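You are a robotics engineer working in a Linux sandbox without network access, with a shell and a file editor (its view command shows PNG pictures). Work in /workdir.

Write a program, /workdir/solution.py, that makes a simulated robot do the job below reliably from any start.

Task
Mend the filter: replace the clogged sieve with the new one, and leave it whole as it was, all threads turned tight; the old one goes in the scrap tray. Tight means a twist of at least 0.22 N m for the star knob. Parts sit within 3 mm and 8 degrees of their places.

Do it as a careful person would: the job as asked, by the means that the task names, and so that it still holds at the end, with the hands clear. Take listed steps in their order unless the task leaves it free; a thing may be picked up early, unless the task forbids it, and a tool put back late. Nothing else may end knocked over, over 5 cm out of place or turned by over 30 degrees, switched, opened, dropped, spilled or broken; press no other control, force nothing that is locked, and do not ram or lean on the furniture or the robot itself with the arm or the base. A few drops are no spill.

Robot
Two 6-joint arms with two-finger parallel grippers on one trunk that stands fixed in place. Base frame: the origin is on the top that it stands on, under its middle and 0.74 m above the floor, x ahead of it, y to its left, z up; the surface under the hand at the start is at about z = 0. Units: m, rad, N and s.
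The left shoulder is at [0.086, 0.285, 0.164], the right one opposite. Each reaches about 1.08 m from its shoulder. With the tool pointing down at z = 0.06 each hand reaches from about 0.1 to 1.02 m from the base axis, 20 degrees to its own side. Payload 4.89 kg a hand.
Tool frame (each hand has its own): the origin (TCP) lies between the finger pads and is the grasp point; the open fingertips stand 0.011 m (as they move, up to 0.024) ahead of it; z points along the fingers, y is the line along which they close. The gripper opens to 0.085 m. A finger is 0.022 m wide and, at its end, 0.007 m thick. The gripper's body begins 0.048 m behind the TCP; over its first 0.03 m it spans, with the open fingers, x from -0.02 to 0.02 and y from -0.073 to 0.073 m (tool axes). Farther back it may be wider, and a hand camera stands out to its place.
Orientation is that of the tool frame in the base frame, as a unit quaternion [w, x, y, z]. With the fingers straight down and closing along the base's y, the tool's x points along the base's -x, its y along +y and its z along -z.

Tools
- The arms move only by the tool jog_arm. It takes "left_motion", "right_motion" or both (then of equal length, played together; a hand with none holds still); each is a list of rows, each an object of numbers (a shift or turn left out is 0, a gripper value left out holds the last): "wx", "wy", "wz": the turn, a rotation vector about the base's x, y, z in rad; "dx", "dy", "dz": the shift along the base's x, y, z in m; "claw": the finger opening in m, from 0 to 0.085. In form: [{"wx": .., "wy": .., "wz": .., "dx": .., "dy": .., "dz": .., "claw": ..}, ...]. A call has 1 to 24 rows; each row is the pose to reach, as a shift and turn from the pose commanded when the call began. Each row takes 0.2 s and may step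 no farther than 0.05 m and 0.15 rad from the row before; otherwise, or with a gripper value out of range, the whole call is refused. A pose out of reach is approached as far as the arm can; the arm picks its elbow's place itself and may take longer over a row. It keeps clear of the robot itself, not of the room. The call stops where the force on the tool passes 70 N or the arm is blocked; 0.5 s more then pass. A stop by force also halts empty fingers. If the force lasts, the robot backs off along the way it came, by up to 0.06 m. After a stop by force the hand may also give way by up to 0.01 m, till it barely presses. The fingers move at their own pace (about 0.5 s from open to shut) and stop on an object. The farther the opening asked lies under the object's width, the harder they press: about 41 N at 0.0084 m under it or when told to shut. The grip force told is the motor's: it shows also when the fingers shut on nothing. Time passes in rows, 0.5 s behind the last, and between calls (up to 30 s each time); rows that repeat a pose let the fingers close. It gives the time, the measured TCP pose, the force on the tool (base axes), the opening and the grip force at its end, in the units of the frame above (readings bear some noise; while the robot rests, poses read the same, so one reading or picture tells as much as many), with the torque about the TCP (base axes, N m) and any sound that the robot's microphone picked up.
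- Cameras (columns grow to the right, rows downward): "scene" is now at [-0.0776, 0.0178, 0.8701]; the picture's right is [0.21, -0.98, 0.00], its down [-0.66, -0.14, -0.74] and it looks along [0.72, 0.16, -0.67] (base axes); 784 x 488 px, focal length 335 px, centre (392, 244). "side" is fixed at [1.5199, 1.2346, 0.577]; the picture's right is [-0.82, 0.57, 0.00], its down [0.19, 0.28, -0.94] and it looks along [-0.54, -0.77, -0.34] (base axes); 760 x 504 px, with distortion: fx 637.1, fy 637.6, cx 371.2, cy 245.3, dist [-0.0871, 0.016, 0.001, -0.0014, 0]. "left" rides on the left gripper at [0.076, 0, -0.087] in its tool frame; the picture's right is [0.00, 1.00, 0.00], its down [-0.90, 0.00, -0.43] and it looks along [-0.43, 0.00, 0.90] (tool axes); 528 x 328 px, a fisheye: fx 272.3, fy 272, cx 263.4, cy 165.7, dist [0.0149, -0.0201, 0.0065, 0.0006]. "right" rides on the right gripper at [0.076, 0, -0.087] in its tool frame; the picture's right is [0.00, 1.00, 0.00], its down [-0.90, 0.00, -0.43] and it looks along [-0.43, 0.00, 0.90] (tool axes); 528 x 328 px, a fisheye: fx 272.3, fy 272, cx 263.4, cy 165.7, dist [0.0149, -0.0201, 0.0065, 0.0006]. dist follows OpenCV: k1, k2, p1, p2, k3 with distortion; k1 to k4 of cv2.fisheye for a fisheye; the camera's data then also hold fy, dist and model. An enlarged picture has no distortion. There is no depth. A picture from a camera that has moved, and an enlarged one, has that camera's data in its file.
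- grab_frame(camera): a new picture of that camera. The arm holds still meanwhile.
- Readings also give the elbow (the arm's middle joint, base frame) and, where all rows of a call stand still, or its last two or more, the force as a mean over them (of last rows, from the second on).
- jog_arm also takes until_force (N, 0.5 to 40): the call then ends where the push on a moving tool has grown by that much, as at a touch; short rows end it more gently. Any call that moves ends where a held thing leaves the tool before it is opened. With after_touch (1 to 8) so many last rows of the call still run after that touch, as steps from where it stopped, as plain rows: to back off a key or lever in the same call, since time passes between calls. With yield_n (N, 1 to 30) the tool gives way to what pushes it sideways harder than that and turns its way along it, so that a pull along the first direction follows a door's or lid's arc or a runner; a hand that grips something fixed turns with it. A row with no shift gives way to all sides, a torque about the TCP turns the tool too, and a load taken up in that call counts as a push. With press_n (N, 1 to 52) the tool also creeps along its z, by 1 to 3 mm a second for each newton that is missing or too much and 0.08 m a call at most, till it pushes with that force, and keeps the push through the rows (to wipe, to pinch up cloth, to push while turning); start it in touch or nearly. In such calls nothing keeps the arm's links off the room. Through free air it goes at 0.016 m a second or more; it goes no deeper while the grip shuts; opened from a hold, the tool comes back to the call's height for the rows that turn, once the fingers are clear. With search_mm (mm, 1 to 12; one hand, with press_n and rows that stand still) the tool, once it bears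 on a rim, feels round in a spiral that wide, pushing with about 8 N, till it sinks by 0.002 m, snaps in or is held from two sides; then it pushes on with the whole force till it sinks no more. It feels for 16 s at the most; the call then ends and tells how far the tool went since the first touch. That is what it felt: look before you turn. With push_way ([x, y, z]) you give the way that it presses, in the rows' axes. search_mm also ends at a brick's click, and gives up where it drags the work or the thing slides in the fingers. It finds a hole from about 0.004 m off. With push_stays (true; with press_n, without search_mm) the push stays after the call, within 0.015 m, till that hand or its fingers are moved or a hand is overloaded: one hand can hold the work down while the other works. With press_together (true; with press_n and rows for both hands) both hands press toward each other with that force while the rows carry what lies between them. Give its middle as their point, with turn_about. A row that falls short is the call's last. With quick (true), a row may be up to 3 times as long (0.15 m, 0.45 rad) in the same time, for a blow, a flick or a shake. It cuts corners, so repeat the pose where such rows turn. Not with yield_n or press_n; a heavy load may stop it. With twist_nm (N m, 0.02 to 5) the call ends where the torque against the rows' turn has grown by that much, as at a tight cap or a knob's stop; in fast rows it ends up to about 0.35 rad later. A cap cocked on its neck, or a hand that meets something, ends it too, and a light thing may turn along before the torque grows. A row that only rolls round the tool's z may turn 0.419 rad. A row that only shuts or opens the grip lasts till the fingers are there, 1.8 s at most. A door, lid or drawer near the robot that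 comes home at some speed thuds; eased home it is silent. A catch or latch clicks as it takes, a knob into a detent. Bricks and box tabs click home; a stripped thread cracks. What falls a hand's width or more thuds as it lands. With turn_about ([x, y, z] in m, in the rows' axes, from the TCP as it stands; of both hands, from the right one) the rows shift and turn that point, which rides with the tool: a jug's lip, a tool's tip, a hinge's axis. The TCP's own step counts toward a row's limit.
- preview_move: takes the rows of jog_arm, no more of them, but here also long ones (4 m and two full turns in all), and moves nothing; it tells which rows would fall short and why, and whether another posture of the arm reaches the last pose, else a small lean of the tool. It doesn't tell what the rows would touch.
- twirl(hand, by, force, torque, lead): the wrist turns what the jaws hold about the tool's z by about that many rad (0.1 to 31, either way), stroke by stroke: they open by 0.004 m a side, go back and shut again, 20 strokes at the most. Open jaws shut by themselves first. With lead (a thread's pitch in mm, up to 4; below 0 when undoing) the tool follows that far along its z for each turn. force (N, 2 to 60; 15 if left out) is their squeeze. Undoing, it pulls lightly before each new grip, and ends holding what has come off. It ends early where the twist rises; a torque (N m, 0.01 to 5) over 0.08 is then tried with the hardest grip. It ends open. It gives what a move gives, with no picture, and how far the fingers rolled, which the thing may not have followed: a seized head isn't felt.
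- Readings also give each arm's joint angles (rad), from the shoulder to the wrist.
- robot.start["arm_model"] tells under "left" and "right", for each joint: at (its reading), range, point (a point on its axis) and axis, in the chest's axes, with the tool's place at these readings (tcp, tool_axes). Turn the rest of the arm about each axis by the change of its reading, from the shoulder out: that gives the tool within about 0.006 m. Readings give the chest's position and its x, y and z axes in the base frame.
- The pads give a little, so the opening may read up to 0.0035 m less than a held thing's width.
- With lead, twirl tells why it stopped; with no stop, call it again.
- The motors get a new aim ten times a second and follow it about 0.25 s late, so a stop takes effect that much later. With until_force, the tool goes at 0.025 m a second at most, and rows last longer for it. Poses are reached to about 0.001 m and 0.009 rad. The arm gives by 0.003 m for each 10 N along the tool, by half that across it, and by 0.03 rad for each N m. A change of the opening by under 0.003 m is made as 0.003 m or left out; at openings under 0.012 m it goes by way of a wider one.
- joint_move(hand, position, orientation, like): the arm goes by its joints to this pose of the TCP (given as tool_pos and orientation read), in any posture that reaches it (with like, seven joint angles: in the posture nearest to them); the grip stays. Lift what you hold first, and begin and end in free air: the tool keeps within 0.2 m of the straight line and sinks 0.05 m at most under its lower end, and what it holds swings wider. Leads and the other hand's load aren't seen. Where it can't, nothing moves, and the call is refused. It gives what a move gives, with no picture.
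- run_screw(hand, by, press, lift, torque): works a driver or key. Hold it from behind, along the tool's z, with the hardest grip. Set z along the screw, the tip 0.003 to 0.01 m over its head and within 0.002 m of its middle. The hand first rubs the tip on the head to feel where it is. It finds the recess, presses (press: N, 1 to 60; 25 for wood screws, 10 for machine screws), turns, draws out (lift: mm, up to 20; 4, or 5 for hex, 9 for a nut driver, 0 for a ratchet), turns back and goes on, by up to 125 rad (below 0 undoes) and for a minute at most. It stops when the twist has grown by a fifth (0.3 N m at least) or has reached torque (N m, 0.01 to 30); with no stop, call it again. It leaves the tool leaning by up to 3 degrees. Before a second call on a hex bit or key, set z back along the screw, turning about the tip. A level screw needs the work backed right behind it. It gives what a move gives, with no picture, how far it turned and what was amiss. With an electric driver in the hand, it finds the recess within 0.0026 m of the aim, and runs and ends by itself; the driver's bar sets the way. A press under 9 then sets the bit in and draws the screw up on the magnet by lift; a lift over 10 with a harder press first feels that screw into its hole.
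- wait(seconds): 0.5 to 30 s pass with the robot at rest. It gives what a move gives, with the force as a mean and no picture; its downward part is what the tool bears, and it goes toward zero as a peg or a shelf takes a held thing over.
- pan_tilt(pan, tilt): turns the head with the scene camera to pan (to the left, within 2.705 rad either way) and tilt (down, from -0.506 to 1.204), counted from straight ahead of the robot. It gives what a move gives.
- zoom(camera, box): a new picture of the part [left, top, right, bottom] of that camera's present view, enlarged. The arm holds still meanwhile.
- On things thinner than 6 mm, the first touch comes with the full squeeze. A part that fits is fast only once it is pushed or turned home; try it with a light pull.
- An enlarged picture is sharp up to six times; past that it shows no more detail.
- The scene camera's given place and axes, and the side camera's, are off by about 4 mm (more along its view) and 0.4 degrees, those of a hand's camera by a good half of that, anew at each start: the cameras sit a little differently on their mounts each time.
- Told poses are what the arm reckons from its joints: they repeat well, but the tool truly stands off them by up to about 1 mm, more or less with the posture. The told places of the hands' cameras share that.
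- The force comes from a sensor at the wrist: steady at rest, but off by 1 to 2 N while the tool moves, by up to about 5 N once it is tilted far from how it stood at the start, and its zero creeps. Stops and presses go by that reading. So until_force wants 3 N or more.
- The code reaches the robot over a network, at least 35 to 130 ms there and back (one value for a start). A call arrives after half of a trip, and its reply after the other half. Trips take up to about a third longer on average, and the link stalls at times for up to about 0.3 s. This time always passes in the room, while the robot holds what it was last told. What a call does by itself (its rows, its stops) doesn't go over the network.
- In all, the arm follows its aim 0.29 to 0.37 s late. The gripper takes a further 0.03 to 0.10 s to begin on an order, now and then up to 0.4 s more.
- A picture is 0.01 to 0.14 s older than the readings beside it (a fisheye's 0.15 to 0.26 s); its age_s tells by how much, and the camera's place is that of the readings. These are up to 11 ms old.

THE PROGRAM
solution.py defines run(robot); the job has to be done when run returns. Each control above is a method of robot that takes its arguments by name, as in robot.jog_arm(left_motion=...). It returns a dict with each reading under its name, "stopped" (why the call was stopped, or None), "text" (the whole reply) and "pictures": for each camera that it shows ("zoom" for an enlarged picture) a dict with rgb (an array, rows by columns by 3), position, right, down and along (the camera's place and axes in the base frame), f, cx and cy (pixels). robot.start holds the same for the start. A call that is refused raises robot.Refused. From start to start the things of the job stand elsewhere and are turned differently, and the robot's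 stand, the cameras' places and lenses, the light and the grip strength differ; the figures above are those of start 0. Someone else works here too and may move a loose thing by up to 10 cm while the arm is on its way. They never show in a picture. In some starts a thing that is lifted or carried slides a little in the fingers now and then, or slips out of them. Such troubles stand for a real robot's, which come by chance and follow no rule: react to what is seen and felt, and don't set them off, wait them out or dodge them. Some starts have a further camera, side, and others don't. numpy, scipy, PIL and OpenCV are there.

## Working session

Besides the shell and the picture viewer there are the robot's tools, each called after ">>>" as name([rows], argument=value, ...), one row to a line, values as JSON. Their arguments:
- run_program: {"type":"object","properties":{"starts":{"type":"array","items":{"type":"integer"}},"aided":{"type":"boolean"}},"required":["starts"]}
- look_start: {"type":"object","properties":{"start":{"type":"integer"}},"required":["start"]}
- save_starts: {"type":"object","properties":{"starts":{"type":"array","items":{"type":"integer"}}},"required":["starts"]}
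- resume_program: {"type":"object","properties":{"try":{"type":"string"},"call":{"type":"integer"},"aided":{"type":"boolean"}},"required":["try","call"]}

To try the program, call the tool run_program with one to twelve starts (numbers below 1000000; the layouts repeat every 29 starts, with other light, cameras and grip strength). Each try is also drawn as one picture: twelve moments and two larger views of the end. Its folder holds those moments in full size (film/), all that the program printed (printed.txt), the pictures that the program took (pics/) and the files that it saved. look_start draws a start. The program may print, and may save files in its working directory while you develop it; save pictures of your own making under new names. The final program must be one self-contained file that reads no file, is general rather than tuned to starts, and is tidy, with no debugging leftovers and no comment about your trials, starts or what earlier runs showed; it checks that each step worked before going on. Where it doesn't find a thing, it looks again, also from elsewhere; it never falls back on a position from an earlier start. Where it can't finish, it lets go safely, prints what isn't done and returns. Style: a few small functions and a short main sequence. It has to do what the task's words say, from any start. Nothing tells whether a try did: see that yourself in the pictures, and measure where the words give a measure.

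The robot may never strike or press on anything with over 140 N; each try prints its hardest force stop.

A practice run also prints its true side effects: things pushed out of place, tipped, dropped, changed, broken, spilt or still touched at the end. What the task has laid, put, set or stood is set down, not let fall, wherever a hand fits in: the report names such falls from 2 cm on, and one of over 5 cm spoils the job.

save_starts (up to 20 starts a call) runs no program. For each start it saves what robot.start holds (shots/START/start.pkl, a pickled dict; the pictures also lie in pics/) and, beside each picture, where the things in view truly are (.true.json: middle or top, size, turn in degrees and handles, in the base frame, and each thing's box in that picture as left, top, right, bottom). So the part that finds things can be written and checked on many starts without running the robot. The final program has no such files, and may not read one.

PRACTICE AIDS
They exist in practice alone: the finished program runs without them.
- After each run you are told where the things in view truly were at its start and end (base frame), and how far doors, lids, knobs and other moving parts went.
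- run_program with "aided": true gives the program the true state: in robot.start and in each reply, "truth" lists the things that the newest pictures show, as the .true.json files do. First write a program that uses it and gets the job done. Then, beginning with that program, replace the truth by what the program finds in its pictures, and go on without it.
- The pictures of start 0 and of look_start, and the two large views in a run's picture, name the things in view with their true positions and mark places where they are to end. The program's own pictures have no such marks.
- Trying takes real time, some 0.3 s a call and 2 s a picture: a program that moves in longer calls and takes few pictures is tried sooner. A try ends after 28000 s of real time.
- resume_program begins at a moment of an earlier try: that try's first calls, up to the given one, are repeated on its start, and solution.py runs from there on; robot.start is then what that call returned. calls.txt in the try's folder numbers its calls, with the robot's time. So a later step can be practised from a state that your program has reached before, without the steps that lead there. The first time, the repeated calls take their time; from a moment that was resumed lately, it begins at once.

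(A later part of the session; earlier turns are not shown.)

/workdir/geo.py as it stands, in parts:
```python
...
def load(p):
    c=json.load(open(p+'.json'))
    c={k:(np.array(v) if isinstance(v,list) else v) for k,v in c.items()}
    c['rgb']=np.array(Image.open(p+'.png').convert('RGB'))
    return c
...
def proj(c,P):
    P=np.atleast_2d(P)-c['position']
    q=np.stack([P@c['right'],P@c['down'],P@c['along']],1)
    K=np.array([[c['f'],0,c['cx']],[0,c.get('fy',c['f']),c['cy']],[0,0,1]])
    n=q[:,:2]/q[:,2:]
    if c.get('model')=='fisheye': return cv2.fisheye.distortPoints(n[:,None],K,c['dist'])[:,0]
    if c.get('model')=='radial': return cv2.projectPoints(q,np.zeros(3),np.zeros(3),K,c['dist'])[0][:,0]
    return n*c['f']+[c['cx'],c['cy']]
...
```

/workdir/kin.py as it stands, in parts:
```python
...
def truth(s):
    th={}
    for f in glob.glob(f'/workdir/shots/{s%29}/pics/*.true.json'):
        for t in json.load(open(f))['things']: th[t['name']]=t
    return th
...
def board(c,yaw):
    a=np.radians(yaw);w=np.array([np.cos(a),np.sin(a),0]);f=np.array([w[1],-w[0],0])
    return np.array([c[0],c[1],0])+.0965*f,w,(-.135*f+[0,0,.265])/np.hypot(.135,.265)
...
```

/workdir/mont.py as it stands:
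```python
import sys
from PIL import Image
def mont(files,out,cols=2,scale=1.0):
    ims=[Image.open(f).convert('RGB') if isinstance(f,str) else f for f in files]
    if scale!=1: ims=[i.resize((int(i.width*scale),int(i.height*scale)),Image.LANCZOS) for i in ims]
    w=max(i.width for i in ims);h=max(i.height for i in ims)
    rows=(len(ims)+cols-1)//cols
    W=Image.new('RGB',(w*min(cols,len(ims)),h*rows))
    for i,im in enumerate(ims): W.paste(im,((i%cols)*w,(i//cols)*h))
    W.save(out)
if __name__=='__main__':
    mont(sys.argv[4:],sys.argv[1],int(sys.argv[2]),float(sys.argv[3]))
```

View /workdir/view/a.png

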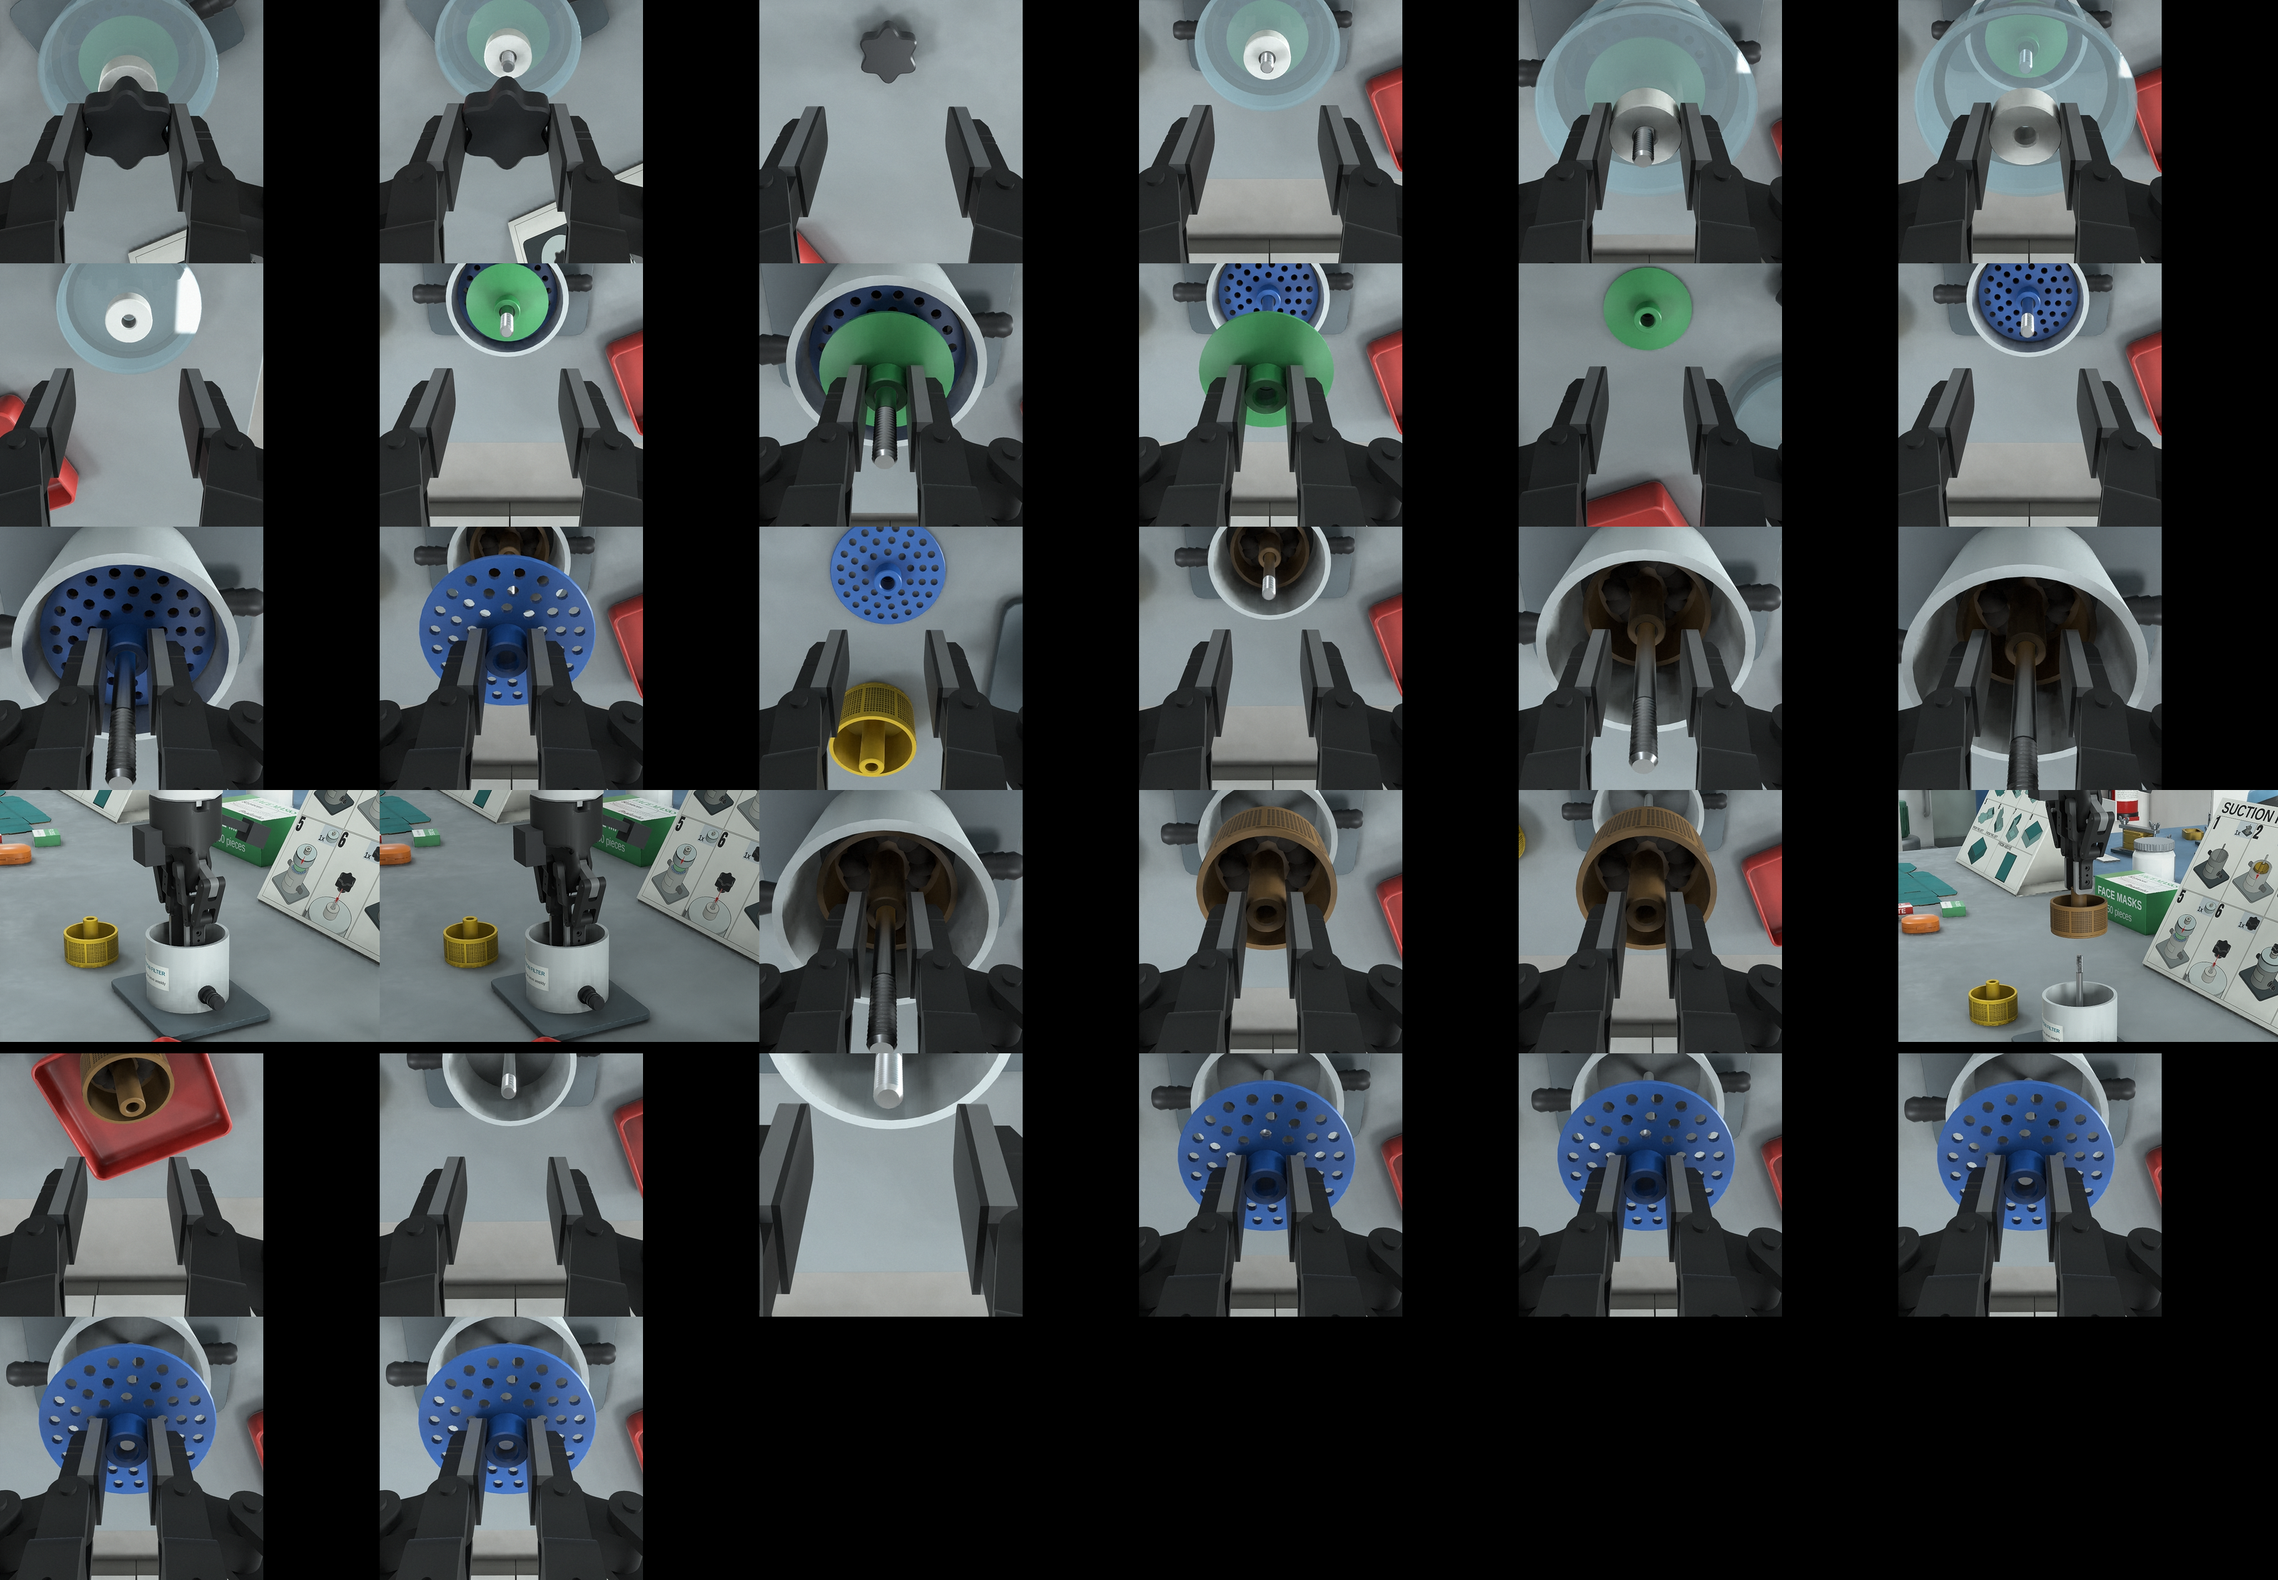

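```bash
cd /workdir && for d in 004_start2 005_start2 009_start2; do echo "== $d"; grep -n "twirl" runs/$d/solution.py; cut -c1-330 runs/$d/printed.txt | grep -v "^   T" | head -24; grep twirl runs/$d/calls.txt | cut -c1-200; done; python3 - <<'E'
import pickle
st=pickle.load(open('/workdir/shots/0/start.pkl','rb'))
print(st.keys()); 
for j in st['arm_model']['right']['joints'] if 'joints' in st['arm_model']['right'] else [st['arm_model']['right']]: print(j)
print({k:v for k,v in st.items() if 'allow' in k})
print({k:(v if k!='rgb' else v.shape) for k,v in st['pictures']['left'].items()})
E
```

```text
== 004_start2
60:    r=a.upd(robot.twirl(hand='left',by=-6.28,force=15,lead=-1.25));a.show('twirl');print(r['text'])
 t 2.1 p [0.7401 0.2998 0.3302] rv [0.    0.002 0.002] F [-0.4  0.3 -0.5] M [-0.04 -0.02  0.  ] gap 0.0851 0.1 None {"left joints allow a turn about the tool's z of": [2.967, -2.967]}
 t 3.9 p [0.8598 0.21   0.1993] rv [0.    0.004 0.002] F [0.1 0.  0.2] M [-0.01  0.01 -0.02] gap 0.0552 0.1 None {"left joints allow a turn about the tool's z of": [3.142, -2.967]}
 t 4.9 p [0.8595 0.21   0.2006] rv [ 0.002 -0.006  0.002] F [ 0.  -0.2  0.3] M [ 0.02  0.02 -0.04] gap 0.0552 0.0 None {"left joints allow a turn about the tool's z of": [3.142, -2.967]}
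 t 7.6 p [0.86   0.2102 0.1521] rv [ 0.     0.002 -0.008] F [ 0.   0.  -0.1] M [0.01 0.02 0.02] gap 0.0552 0.2 None {"left joints allow a turn about the tool's z of": [3.142, -2.967]}
 t 8.5 p [0.86   0.2102 0.1522] rv [0.    0.002 0.002] F [-0.1 -0.5 -0.1] M [0.08 0.   0.01] gap 0.0552 0.0 None {"left joints allow a turn about the tool's z of": [3.142, -2.967]}
grip t 10.5 p [0.8605 0.2111 0.1527] rv [0.    0.002 0.004] F [-2.2  3.5  2.9] M [-0.32 -0.02  0.04] gap 0.0412 31.8 None {"left joints allow a turn about the tool's z of": [3.142, -2.967]}
turn t 11.9 p [0.8605 0.2111 0.1526] rv [0.002 0.002 0.028] F [-1.3  4.9  3. ] M [-0.27  0.09  0.01] gap 0.0412 31.4 None {"left joints allow a turn about the tool's z of": [3.142, -2.793]}
turn t 13.3 p [0.8605 0.2111 0.1526] rv [0.    0.002 0.064] F [-1.9  4.   3.1] M [ 0.58  0.   -0.07] gap 0.0412 32.4 None {"left joints allow a turn about the tool's z of": [3.142, -2.793]}
turn t 14.7 p [0.8605 0.2111 0.1525] rv [0.    0.002 0.09 ] F [-1.8  2.3  2.9] M [ 0.46  0.   -0.05] gap 0.0412 31.7 None {"left joints allow a turn about the tool's z of": [3.142, -2.793]}
turn t 16.0 p [0.8605 0.2111 0.1525] rv [0.     0.     0.1221] F [-1.5  2.1  2.2] M [ 0.38  0.04 -0.06] gap 0.0412 32.0 None {"left joints allow a turn about the tool's z of": [3.142, -2.793]}
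turn t 17.4 p [0.8605 0.2111 0.1525] rv [0.002  0.     0.1522] F [-1.6  5.5  2.4] M [-0.11  0.01 -0.06] gap 0.0412 32.1 None {"left joints allow a turn about the tool's z of": [3.316, -2.793]}
turn t 18.8 p [0.8605 0.2111 0.1525] rv [0.002  0.     0.1822] F [-1.7  5.3  2.7] M [-0.11  0.01 -0.06] gap 0.0412 32.1 None {"left joints allow a turn about the tool's z of": [3.316, -2.793]}
turn t 20.1 p [0.8605 0.2111 0.1525] rv [0.002  0.     0.2145] F [-1.6  4.7  2.6] M [-0.01  0.05 -0.07] gap 0.0412 32.0 None {"left joints allow a turn about the tool's z of": [3.316, -2.618]}
turn t 21.5 p [0.8605 0.2111 0.1525] rv [0.002  0.     0.2385] F [-1.1  4.7  2.8] M [ 0.15  0.06 -0.07] gap 0.0412 31.2 None {"left joints allow a turn about the tool's z of": [3.316, -2.618]}
turn t 23.9 p [0.8603 0.2113 0.1526] rv [ 0.0042 -0.0021  1.0428] F [-2.1  4.7  2.8] M [ 0.02 -0.02 -0.05] gap 0.0412 31.8 None {"left joints allow a turn about the tool's z of": [4.189, -1.92]}
turn t 26.8 p [0.86   0.2112 0.1528] rv [ 0.0072 -0.0048  2.0899] F [1.  4.1 2.2] M [-0.09  0.3  -0.04] gap 0.0412 31.3 None {"left joints allow a turn about the tool's z of": [5.236, -0.873]}
twirl t 61.5 p [0.86   0.2113 0.155 ] rv [0.0217 0.0145 2.0853] F [-0.4  0.  -0.3] M [ 0.02 -0.06 -0.02] gap 0.0612 0.1 None {'fingers rolled': -6.283, 'strokes': 3}
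t: 61.5
left_tool_pos: [0.86, 0.2113, 0.155]
left_orientation: [0.006, 0.864, -0.504, -0.009]
left_ft_force: [-0.4, 0.0, -0.3]
left_mean force: [-0.56, -0.13, -0.3]
left_moment: [0.02, -0.06, -0.02]
left_finger_gap: 0.0612
22 61.5 s twirl
== 005_start2
48:        r=a.upd(robot.twirl(hand='left',by=-12.56,force=15,lead=-1.25));a.show('twirl')
 t 64.7 p [0.86   0.211  0.1536] rv [0.     0.     0.5055] F [ 0.  -0.2 -0.3] M [ 0.05  0.   -0.02] gap 0.0552 0.1 None {}
grip t 66.6 p [0.8597 0.2111 0.1539] rv [0.     0.     0.5035] F [-0.1 -0.2 -0.5] M [ 0.07  0.01 -0.01] gap 0.0357 31.7 None {}
twirl t 133.9 p [0.8591 0.2112 0.1571] rv [ 0.     -0.0081  0.4953] F [ 0.  -0.2 -0.1] M [ 0.02  0.   -0.02] gap 0.0541 0.1 None {'fingers rolled': -12.566, 'strokes': 6}
twirl t 204.5 p [0.8588 0.2112 0.1603] rv [ 0.002  -0.004   0.5055] F [-0.2 -0.8 -0.5] M [ 0.11 -0.04 -0.01] gap 0.0541 0.0 None {'fingers rolled': -12.566, 'strokes': 6}
twirl t 227.5 p [0.8589 0.2115 0.1661] rv [0.0162 0.0027 2.6012] F [ 0.  -0.3 -0.7] M [ 0.03  0.01 -0.02] gap 0.0357 32.1 it has come off its thread and is still held {'fingers rolled': -5.236, 'strokes': 3}
t: 227.5
left_tool_pos: [0.8589, 0.2115, 0.1661]
left_orientation: [0.001, 0.964, -0.267, -0.006]
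left_ft_force: [0.0, -0.3, -0.7]
left_moment: [0.03, 0.01, -0.02]
left_finger_gap: 0.0357
left_grasp_force: 32.1
left_joint angles: [0.093, 0.874, 0.0, 0.764, 1.628, 1.571, 2.693]
left_elbow: [0.3838, 0.383, 0.437]
right_tool_pos: [0.4623, -0.1087, 0.3772]
right_orientation: [0.001, -0.001, 1.0, 0.0]
right_ft_force: [-0.1, -0.2, -0.2]
right_moment: [0.02, -0.02, -0.01]
right_finger_gap: 0.0851
right_grasp_force: 0.0
right_joint angles: [0.391, 0.0, 0.0, 1.494, 1.496, 1.571, 0.391]
right_elbow: [0.057, -0.414, 0.5891]
chest position: [0.0001, 0.0001, 0.1639]
chest axes: [[1.0, 0.0, 0.0], [0.0, 1.0, 0.0], [0.0, 0.0, 1.0]]
22 61.5 s twirl
26 133.9 s twirl
28 204.5 s twirl
30 227.5 s twirl
== 009_start2
53:        r=a.upd(robot.twirl(hand='left',by=6.283,force=15,lead=1.5,torque=0.35));a.show('twirl');print(r['stopped'])
22 61.5 s twirl
26 133.9 s twirl
28 204.5 s twirl
30 227.5 s twirl
41 273.5 s twirl
43 304.1 s twirl
45 336.2 s twirl
47 368.0 s twirl
49 398.6 s twirl
51 446.9 s twirl
dict_keys(['stopped', 'text', 't', 'left_tool_pos', 'left_orientation', 'left_ft_force', 'left_moment', 'left_finger_gap', 'left_grasp_force', 'left_joint angles', 'left_elbow', 'right_tool_pos', 'right_orientation', 'right_ft_force', 'right_moment', 'right_finger_gap', 'right_grasp_force', 'right_joint angles', 'right_elbow', 'chest position', 'chest axes', 'head pan, tilt', 'pictures', 'arm_model'])
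{'at': [0.41364, 0.26477, 0.0, 1.25821, 1.5242, 1.5708, 0.41312], 'range': [[-2.96706, 2.96706], [-1.65806, 1.95477], [0.0, 0.0], [0.03491, 2.86234], [-1.15192, 4.76475], [-2.96706, 2.96706], [-3.05433, 3.05433]], 'point': [[0.06, -0.42, 0.0], [0.0045, -0.2936, 0.0], [0.0045, -0.2936, 0.0], [0.159, -0.3689, 0.4102], [0.5176, -0.2115, 0.429], [0.4665, -0.0953, 0.429], [0.5582, -0.055, 0.3291]], 'axis': [[0.0, 0.0, 1.0], [-0.4019, 0.9157, 0.0], [0.0, 0.0, 0.0], [-0.4019, 0.9157, 0.0], [0.4019, -0.9157, 0.0], [-0.9157, -0.4019, -0.0012], [0.0011, 0.0005, -1.0]], 'slides': [False, False, False, False, False, False, False], 'tcp': [0.5583, -0.0549, 0.187], 'tool_axes': [[-1.0, -0.0004, -0.0011], [-0.0004, 1.0, 0.0005], [0.0011, 0.0005, -1.0]]}
{}
{'position': array([0.5279, 0.3892, 0.4091]), 'right': array([ 4.e-04,  1.e+00, -4.e-04]), 'down': array([ 9.021e-01, -2.000e-04,  4.315e-01]), 'along': array([ 4.315e-01, -5.000e-04, -9.021e-01]), 'f': 272.3, 'cx': 263.4, 'cy': 165.7, 'fy': 272.0, 'dist': array([ 0.0149, -0.0201,  0.0065,  0.0006]), 'model': 'fisheye', 'age_s': 0.164, 'rgb': (328, 528, 3)}
```

```bash
cd /workdir && P=runs/006_start2/pics; python3 mont.py view/a.png 4 1.0 $P/052_zoom.png $P/055_zoom.png $P/067_zoom.png $P/070_zoom.png $P/082_zoom.png $P/098_zoom.png $P/060_zoom.png runs/007_start2/pics/124_zoom.png; grep -h "T " runs/006_start2/printed.txt | head -30; ls $P | grep -v png | tr '\n' ' '; cat $P/052_zoom.json
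```

```text
   T star knob [0.859, 0.21, 0.187] 149.0 0 [0.176, 0.197]
   T star knob [0.699, 0.519, 0.011] 0.0 0 [0.0, 0.021]
   T filter lid [0.859, 0.211, 0.099] 90.0 0 [0.078, 0.12]
   T filter lid [0.859, 0.211, 0.177] 90.0 0 [0.156, 0.198]
   T filter lid [0.8, 0.529, 0.021] 89.0 0 [0.0, 0.042]
   T splash baffle [0.859, 0.21, 0.093] 90.0 0 [0.084, 0.102]
   T splash baffle [0.859, 0.21, 0.189] 90.0 0 [0.18, 0.198]
   T splash baffle [0.719, 0.419, 0.009] 90.0 0 [0.0, 0.018]
   T coarse strainer [0.859, 0.211, 0.075] 90.0 0 [0.066, 0.084]
   T coarse strainer [0.859, 0.211, 0.189] 90.0 0 [0.18, 0.198]
   T coarse strainer [0.779, 0.049, 0.009] 90.0 0 [0.0, 0.018]
   T clogged sieve [0.859, 0.21, 0.04] 90.0 0 [0.014, 0.066]
043_zoom.json 045_zoom.json 052_zoom.json 055_zoom.json 058_zoom.json 060_zoom.json 067_zoom.json 070_zoom.json 074_zoom.json 076_zoom.json 082_zoom.json 086_zoom.json 089_zoom.json 091_zoom.json 098_zoom.json 101_zoom.json 103_zoom.json 105_zoom.json 106_zoom.json {"position": [0.6262, 0.5204, 0.2012], "right": [0.0006, 1.0, -0.0023], "down": [0.9023, 0.0004, 0.4313], "along": [0.4313, -0.0024, -0.9023], "f": 618.9, "cx": 262.0, "cy": 140.1, "age_s": 0.176}
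```

View /workdir/view/a.png

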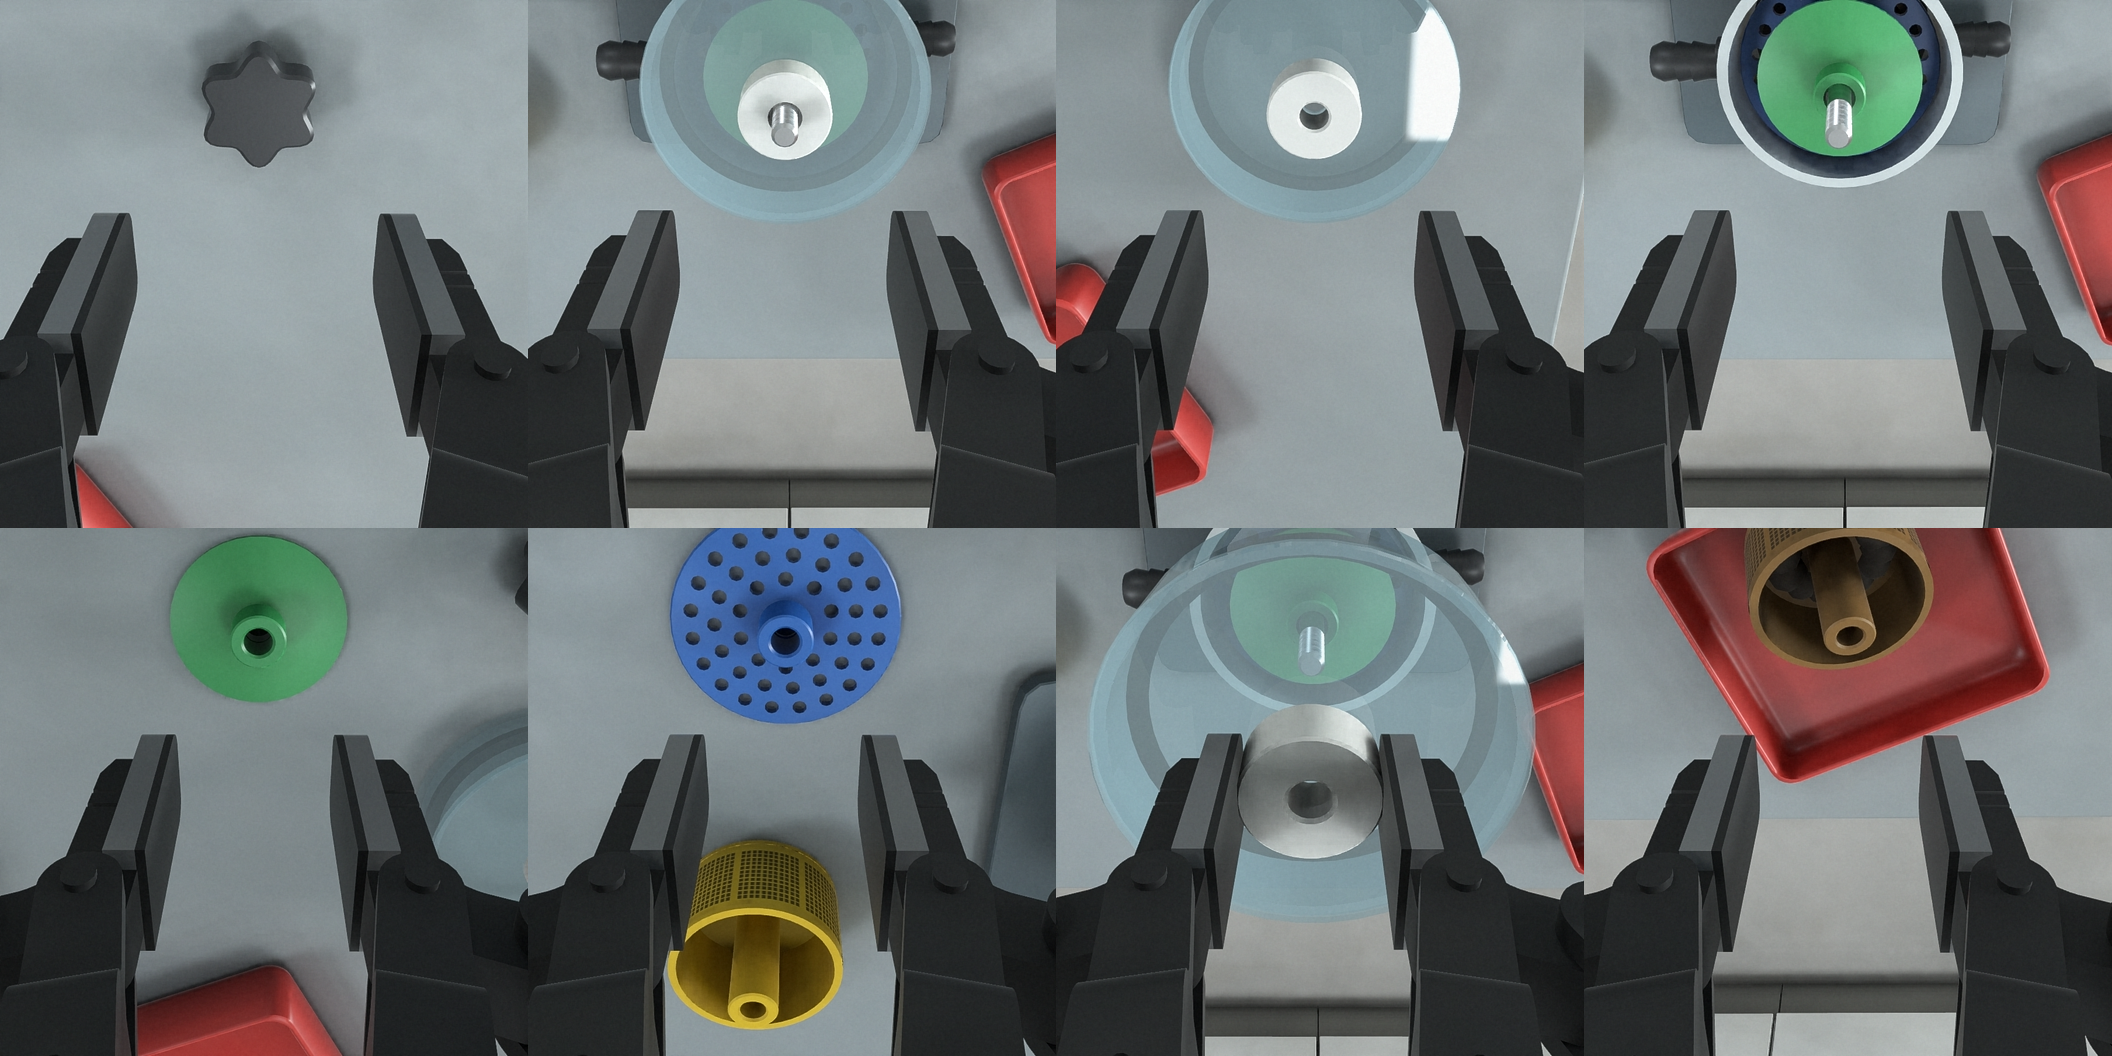

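```bash
mkdir -p /workdir/src && cd /workdir && cat > src/a_things.py <<'E'
"""Replaces the clogged sieve of the suction filter and puts the filter together again.

A pose is [x, y, z, yaw, lean] in the base frame: a lean about the own y axis, then a yaw.
A thing's origin is the middle of its foot. A hand's is its TCP, with z up along the wrist
and the fingers closing along y.
"""
from collections import namedtuple

import cv2
import numpy as np
from scipy.spatial.transform import Rotation


class Setback(Exception):
    """A step did not work."""


def axes(poses):
    """The rotation matrices of poses."""
    return Rotation.from_euler("ZY", np.asarray(poses)[..., 3:] * [1, -1]).as_matrix()


def placed(points, poses):
    """Where a body's points lie when it stands at each of the poses."""
    return poses[:, None, :3] + points @ axes(poses).transpose(0, 2, 1)


def grid(*values):
    """All combinations of the values, one to a row."""
    return np.stack(np.meshgrid(*values, indexing="ij"), -1).reshape(-1, len(values))


def up(height):
    return np.array([0, 0, height, 0, 0.0])


# ---------------------------------------------------------------- the things

# Pairs of points on both sides of a thing's edges, and the step in log colour between them.
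Shape = namedtuple("Shape", "inner outer tint")


def ring(radius, z, count=60, lobes=0.0):
    angle = np.arange(count) * 2 * np.pi / count
    radius = radius + lobes * np.cos(6 * angle)
    return np.c_[radius * np.cos(angle), radius * np.sin(angle), np.full(count, z)]


def blob(inner, outer, tint):
    """A round patch of colour, from an inner and an outer (radius, z)."""
    return Shape(ring(*inner, 20), ring(*outer, 20), np.array(tint))


def rims(*circles, lobes=0.0):
    """The sharp edges of a thing, each as (radius, z)."""
    inner, outer = (np.vstack([ring(r + side, z, lobes=lobes) for r, z in circles]) for side in (-0.0005, 0.0005))
    return Shape(inner, outer, None)


def border(corners, inward, tint):
    """Straight edges along the corners; inward is each corner's step toward the inside."""
    share = np.linspace(0.08, 0.92, 12)[:, None, None]
    sides = (np.array(corners) + sign * np.array(inward) for sign in (1, -1))
    return Shape(*((c[:-1] + share * np.diff(c, axis=0)).reshape(-1, 3) for c in sides), np.array(tint))


class Thing:
    """A box with rounded corners; parts also have a width to grip and a seat on the stud."""

    def __init__(self, name, radius, height, rough, fine=None, half=(0, 0), width=None, seat=None):
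        self.name, self.radius, self.height, self.half = name, radius, height, half
        self.rough, self.fine, self.width, self.seat = rough, fine, width, seat


SQUARE = np.array([[-1, -1, 0], [1, -1, 0], [1, 1, 0], [-1, 1, 0], [-1, -1, 0]])
SIEVE_RIMS = rims((0.033, 0.036), (0.030, 0.036), (0.009, 0.052), (0.005, 0.052))
KNOB = Thing("star knob", 0.0205, 0.021, blob((0.012, 0.021), (0.027, 0.01), (-0.7, -0.7, -0.7)),
             rims((0.0182, 0.016), lobes=0.0025), width=0.0357, seat=0.120)
LID = Thing("filter lid", 0.049, 0.042, blob((0.011, 0.042), (0.024, 0.028), (0.5, 0.35, 0.3)),
            rims((0.049, 0.024), (0.015, 0.042), (0.005, 0.042)), width=0.030, seat=0.078)
BAFFLE = Thing("splash baffle", 0.030, 0.018, blob((0.025, 0.003), (0.036, 0), (-0.55, 0, -0.45)),
               rims((0.030, 0.001), (0.009, 0.018), (0.005, 0.018)), width=0.018, seat=0.084)
STRAINER = Thing("coarse strainer", 0.039, 0.018, blob((0.035, 0.003), (0.045, 0), (-0.6, -0.25, 0.2)),
                 rims((0.039, 0.002), (0.009, 0.018), (0.005, 0.018)), width=0.018, seat=0.066)
NEW_SIEVE = Thing("new sieve", 0.033, 0.052, blob((0.027, 0.025), (0.045, 0.018), (0, -0.25, -1.3)),
                  SIEVE_RIMS, width=0.018, seat=0.014)
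OLD_SIEVE = Thing("clogged sieve", 0.033, 0.052, blob((0.027, 0.025), (0.045, 0.018), (-0.6, -0.9, -1.3)),
                  SIEVE_RIMS, width=0.018, seat=0.014)
BOWL = Thing("suction filter", 0.05, 0.136, blob((0.043, 0.098), (0.052, 0.098), (0.5, 0.45, 0.4)),
             rims((0.045, 0.098), (0.041, 0.098)))
BASE = Thing("filter base", 0.095, 0.05, None)
TRAY = Thing("scrap tray", 0.01, 0.028, border(SQUARE * [0.065, 0.06, 0] + [0, 0, 0.024], SQUARE * -0.006,
                                               (0.1, -0.9, -0.9)), half=(0.055, 0.05))
LEAFLET = Thing("leaflet", 0.01, 0.302, border(SQUARE[:, [2, 1, 0]] * [0, 0.21, 0.1485] + [0, 0, 0.1485],
                                               SQUARE[:, [2, 1, 0]] * -0.007, (0.25, 0.22, 0.17)), half=(0, 0.21))
LEAFLET_LEAN = 0.47
E
cat > src/b_vision.py <<'E'


# ---------------------------------------------------------------- seeing

class View:
    """A picture in which the colours at points of the room can be looked up."""

    def __init__(self, picture, shift):
        self.picture = picture
        self.origin = picture["position"] + shift
        self.axes = np.array([picture["right"], picture["down"], picture["along"]])
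        self.image = np.log(cv2.GaussianBlur(np.float32(picture["rgb"]), (0, 0), 0.7) + 20)

    def colours(self, points):
        """Log colours at an array of points; nan outside the picture."""
        lens = self.picture
        x, y, z = np.moveaxis(np.float32((points - self.origin) @ self.axes.T), -1, 0)
        if lens.get("model") == "fisheye":
            aside = np.hypot(x, y) + 1e-9
            angle = np.arctan2(aside, z)
            scale = angle * np.polyval([*lens["dist"][::-1], 1], angle ** 2) / aside
        else:
            scale = 1 / np.maximum(z, 1e-3)
        column = np.float32(lens["cx"] + lens["f"] * scale * x)
        row = np.float32(lens["cy"] + lens.get("fy", lens["f"]) * scale * y)
        return cv2.remap(self.image, column, row, cv2.INTER_LINEAR, borderValue=(np.nan,) * 3)


def likeness(views, shape, poses):
    """How well the views show the shape at each pose; 1 is the most."""
    scores = []
    for some in np.array_split(poses, len(poses) // 2000 + 1):
        inner, outer = placed(shape.inner, some), placed(shape.outer, some)
        steps = np.nan_to_num([view.colours(inner) - view.colours(outer) for view in views])
        size = np.einsum("...i,...i", steps, steps)
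        if shape.tint is None:
            score = 1 - 0.15 / (np.sqrt(size) + 0.15)
        else:
            score = np.maximum(2 * steps @ shape.tint / (size + shape.tint @ shape.tint), 0) ** 2
        scores.append(score.mean((0, 2)))
    return np.concatenate(scores)


def match(views, shape, guess, reach, step):
    """The best pose of the shape within reach of the guess, and its score."""
    step = np.array(step, float) * (np.array(reach) > 0)
    counts = np.ceil(np.array(reach) / np.maximum(step, 1e-9))
    for _ in range(4):
        poses = guess + step * grid(*(np.arange(-n, n + 1) for n in counts))
        scores = likeness(views, shape, poses)
        guess, step, counts = poses[scores.argmax()], step / 2, np.minimum(counts, 1) * 2
    return guess, scores.max()
E
cat > t1.py <<'E'
import sys,glob,time
exec(open('src/a_things.py').read()+open('src/b_vision.py').read())
import geo,kin
np.set_printoptions(precision=4,suppress=True,linewidth=200)
def leafpose(t):
    o,w,u=kin.board(t['centre'],t['yaw']);return np.array([*o,np.radians(t['yaw']-90),0.47])
for s in (0,1,3,4,5,7,10,15,20,22,25,27):
    fs=sorted(glob.glob(f'runs/008_start{s}/pics/*_left.json'))[1:4]
    V=[View(geo.load(f[:-5]),0) for f in fs];th=kin.truth(s)
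    t0=time.time();out=[]
    T=leafpose(th['leaflet'])
    p,sc=match(V,LEAFLET.rough,np.array([.67,.22,0,0,.47]),[.13,.25,0,.5,0],[.01,.012,1,.05,1])
    def st(shape,T): 
        d=np.array([v.colours(placed(shape.inner,T[None]))-v.colours(placed(shape.outer,T[None])) for v in V]).reshape(-1,3);return np.nanmedian(d,0).round(2)
    print(s,'leaf',((p-T)*1000).round()[[0,1,3]],round(sc,2),st(LEAFLET.rough,T),end=' ')
    t=th['scrap tray'];T=np.array([*t.get('top',t.get('centre'))[:2],0,np.radians(t['yaw']),0])
    p,sc=match(V,TRAY.rough,np.array([.8,.25,0,1.57,0]),[.3,.45,0,.8,0],[.012,.012,1,.27,1])
    print('tray',((p-T)*1000).round()[[0,1,3]],round(sc,2),st(TRAY.rough,T),end=' ')
    for thing,z in((KNOB,.12),(NEW_SIEVE,0)):
        T=np.array([*th[thing.name]['centre'][:2],z,0,0])
        P=grid(np.arange(.5,1.1,.005),np.arange(-.25,.7,.005),[z],[0],[0]);L=likeness(V,thing.rough,P);p=P[L.argmax()]
        print(thing.name[:4],((p-T)*1000).round()[:2],round(L.max(),2),round(L[np.linalg.norm(P-T,axis=1)>.05].max(),2),st(thing.rough,T),end=' ')
    print(round(time.time()-t0,1))
E
python3 t1.py
```

```text
0 leaf [ 2.  1. -7.] 0.5 [0.18 0.17 0.15] tray [-7. -5. -3.] 0.63 [ 0.01 -0.44 -0.47] star [ 0. -5.] 0.75 0.5 [-0.39 -0.46 -0.45] new  [ 4. -7.] 0.62 0.33 [ 0.05 -0.01 -0.58] 1.1
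1 leaf [-6. -3. -8.] 0.6 [0.05 0.04 0.04] tray [-11.   5.  27.] 0.62 [ 0.04 -0.41 -0.45] star [-10.   5.] 0.65 0.5 [-0.29 -0.36 -0.36] new  [-3.  6.] 0.51 0.31 [-0.03 -0.09 -0.49] 1.1
3 leaf [-16.   7. -21.] 0.48 [0.09 0.08 0.07] tray [-9. -0.  0.] 0.69 [ 0.03 -0.6  -0.63] star [0. 0.] 0.67 0.47 [-0.37 -0.42 -0.42] new  [-10.  12.] 0.45 0.31 [ 0.   -0.02 -0.41] 1.1
4 leaf [-23.   1. -50.] 0.44 [0.08 0.07 0.07] tray [-9. -5.  7.] 0.65 [-0.   -0.68 -0.71] star [-5. -5.] 0.55 0.43 [-0.24 -0.3  -0.32] new  [-14.   9.] 0.49 0.3 [ 0.02 -0.03 -0.36] 1.0
5 leaf [-2.  7.  0.] 0.56 [0.09 0.08 0.08] tray [-9.  6. 10.] 0.67 [ 0.03 -0.44 -0.47] star [-5.  5.] 0.64 0.43 [-0.25 -0.27 -0.26] new  [-9. 11.] 0.45 0.29 [-0.01 -0.09 -0.48] 1.0
7 leaf [-4.  5. 18.] 0.48 [0.18 0.18 0.16] tray [-6. -5. 16.] 0.7 [-0.   -0.6  -0.62] star [ 0. -5.] 0.81 0.44 [-0.46 -0.51 -0.5 ] new  [ 8. -9.] 0.48 0.31 [-0.02 -0.12 -0.63] 1.0
10 leaf [-16.  16.   4.] 0.47 [0.09 0.09 0.08] tray [-9.  1. 14.] 0.66 [ 0.07 -0.31 -0.33] star [-5.  5.] 0.69 0.45 [-0.24 -0.28 -0.28] new  [-8. 10.] 0.45 0.31 [-0.03 -0.08 -0.45] 1.0
15 leaf [ 2. -3.  8.] 0.41 [0.05 0.04 0.05] tray [-9. -9. 19.] 0.56 [ 0.   -0.27 -0.28] star [ 0. -5.] 0.6 0.45 [-0.28 -0.37 -0.36] new  [-3.  5.] 0.53 0.3 [-0.02 -0.1  -0.72] 1.0
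20 leaf [-17.  -4. -22.] 0.4 [0.02 0.02 0.02] tray [ -9. -10.  27.] 0.67 [ 0.01 -0.42 -0.44] star [-5. -5.] 0.6 0.43 [-0.27 -0.32 -0.3 ] new  [-4. -2.] 0.49 0.31 [-0.1  -0.21 -0.59] 1.0
22 leaf [-19.   1.  34.] 0.37 [0.02 0.02 0.02] tray [-4. -6. 14.] 0.66 [ 0.09 -0.47 -0.51] star [ 0. -5.] 0.59 0.46 [-0.31 -0.39 -0.38] new  [ 6. -9.] 0.56 0.32 [ 0.04 -0.04 -0.59] 1.1
25 leaf [-21.   8. -41.] 0.48 [0.03 0.04 0.05] tray [-11.  -6.  14.] 0.7 [ 0.02 -0.37 -0.39] star [-5. -5.] 0.68 0.4 [-0.27 -0.32 -0.33] new  [-9.  1.] 0.47 0.31 [ 0.03 -0.01 -0.38] 1.1
27 leaf [-8. 13. 66.] 0.36 [0.07 0.06 0.06] tray [ -9.  -5. -17.] 0.69 [ 0.06 -0.33 -0.35] star [-5. -5.] 0.61 0.51 [-0.27 -0.34 -0.31] new  [-7.  3.] 0.53 0.32 [ 0.06 -0.02 -0.54] 1.1
```

```bash
cd /workdir && cat > t2.py <<'E'
import sys,glob,time
exec(open('src/a_things.py').read()+open('src/b_vision.py').read())
import geo,kin
from mont import mont
from PIL import Image
def leafpose(t):
    o,w,u=kin.board(t['centre'],t['yaw']);return np.array([*o,np.radians(t['yaw']-90),0.47])
ims=[]
for s in (4,22,27):
    fs=sorted(glob.glob(f'runs/008_start{s}/pics/*_left.json'))[1:4];th=kin.truth(s)
    t=th['scrap tray'];T=np.array([*t.get('top',t.get('centre'))[:2],0,np.radians(t['yaw']),0])
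    for f in fs:
        c=geo.load(f[:-5]);im=cv2.resize(c['rgb'],None,fx=1.5,fy=1.5,interpolation=cv2.INTER_CUBIC)
        for sh,p in((LEAFLET.rough,leafpose(th['leaflet'])),(TRAY.rough,T)):
            for u,v in geo.proj(c,placed((sh.inner+sh.outer)/2,p[None])[0]): cv2.circle(im,(int(u*1.5+.75),int(v*1.5+.75)),1,(0,0,255),-1)
        ims.append(Image.fromarray(im))
mont(ims,'view/a.png',3)
E
python3 t2.py
```

```text
(no output)
```

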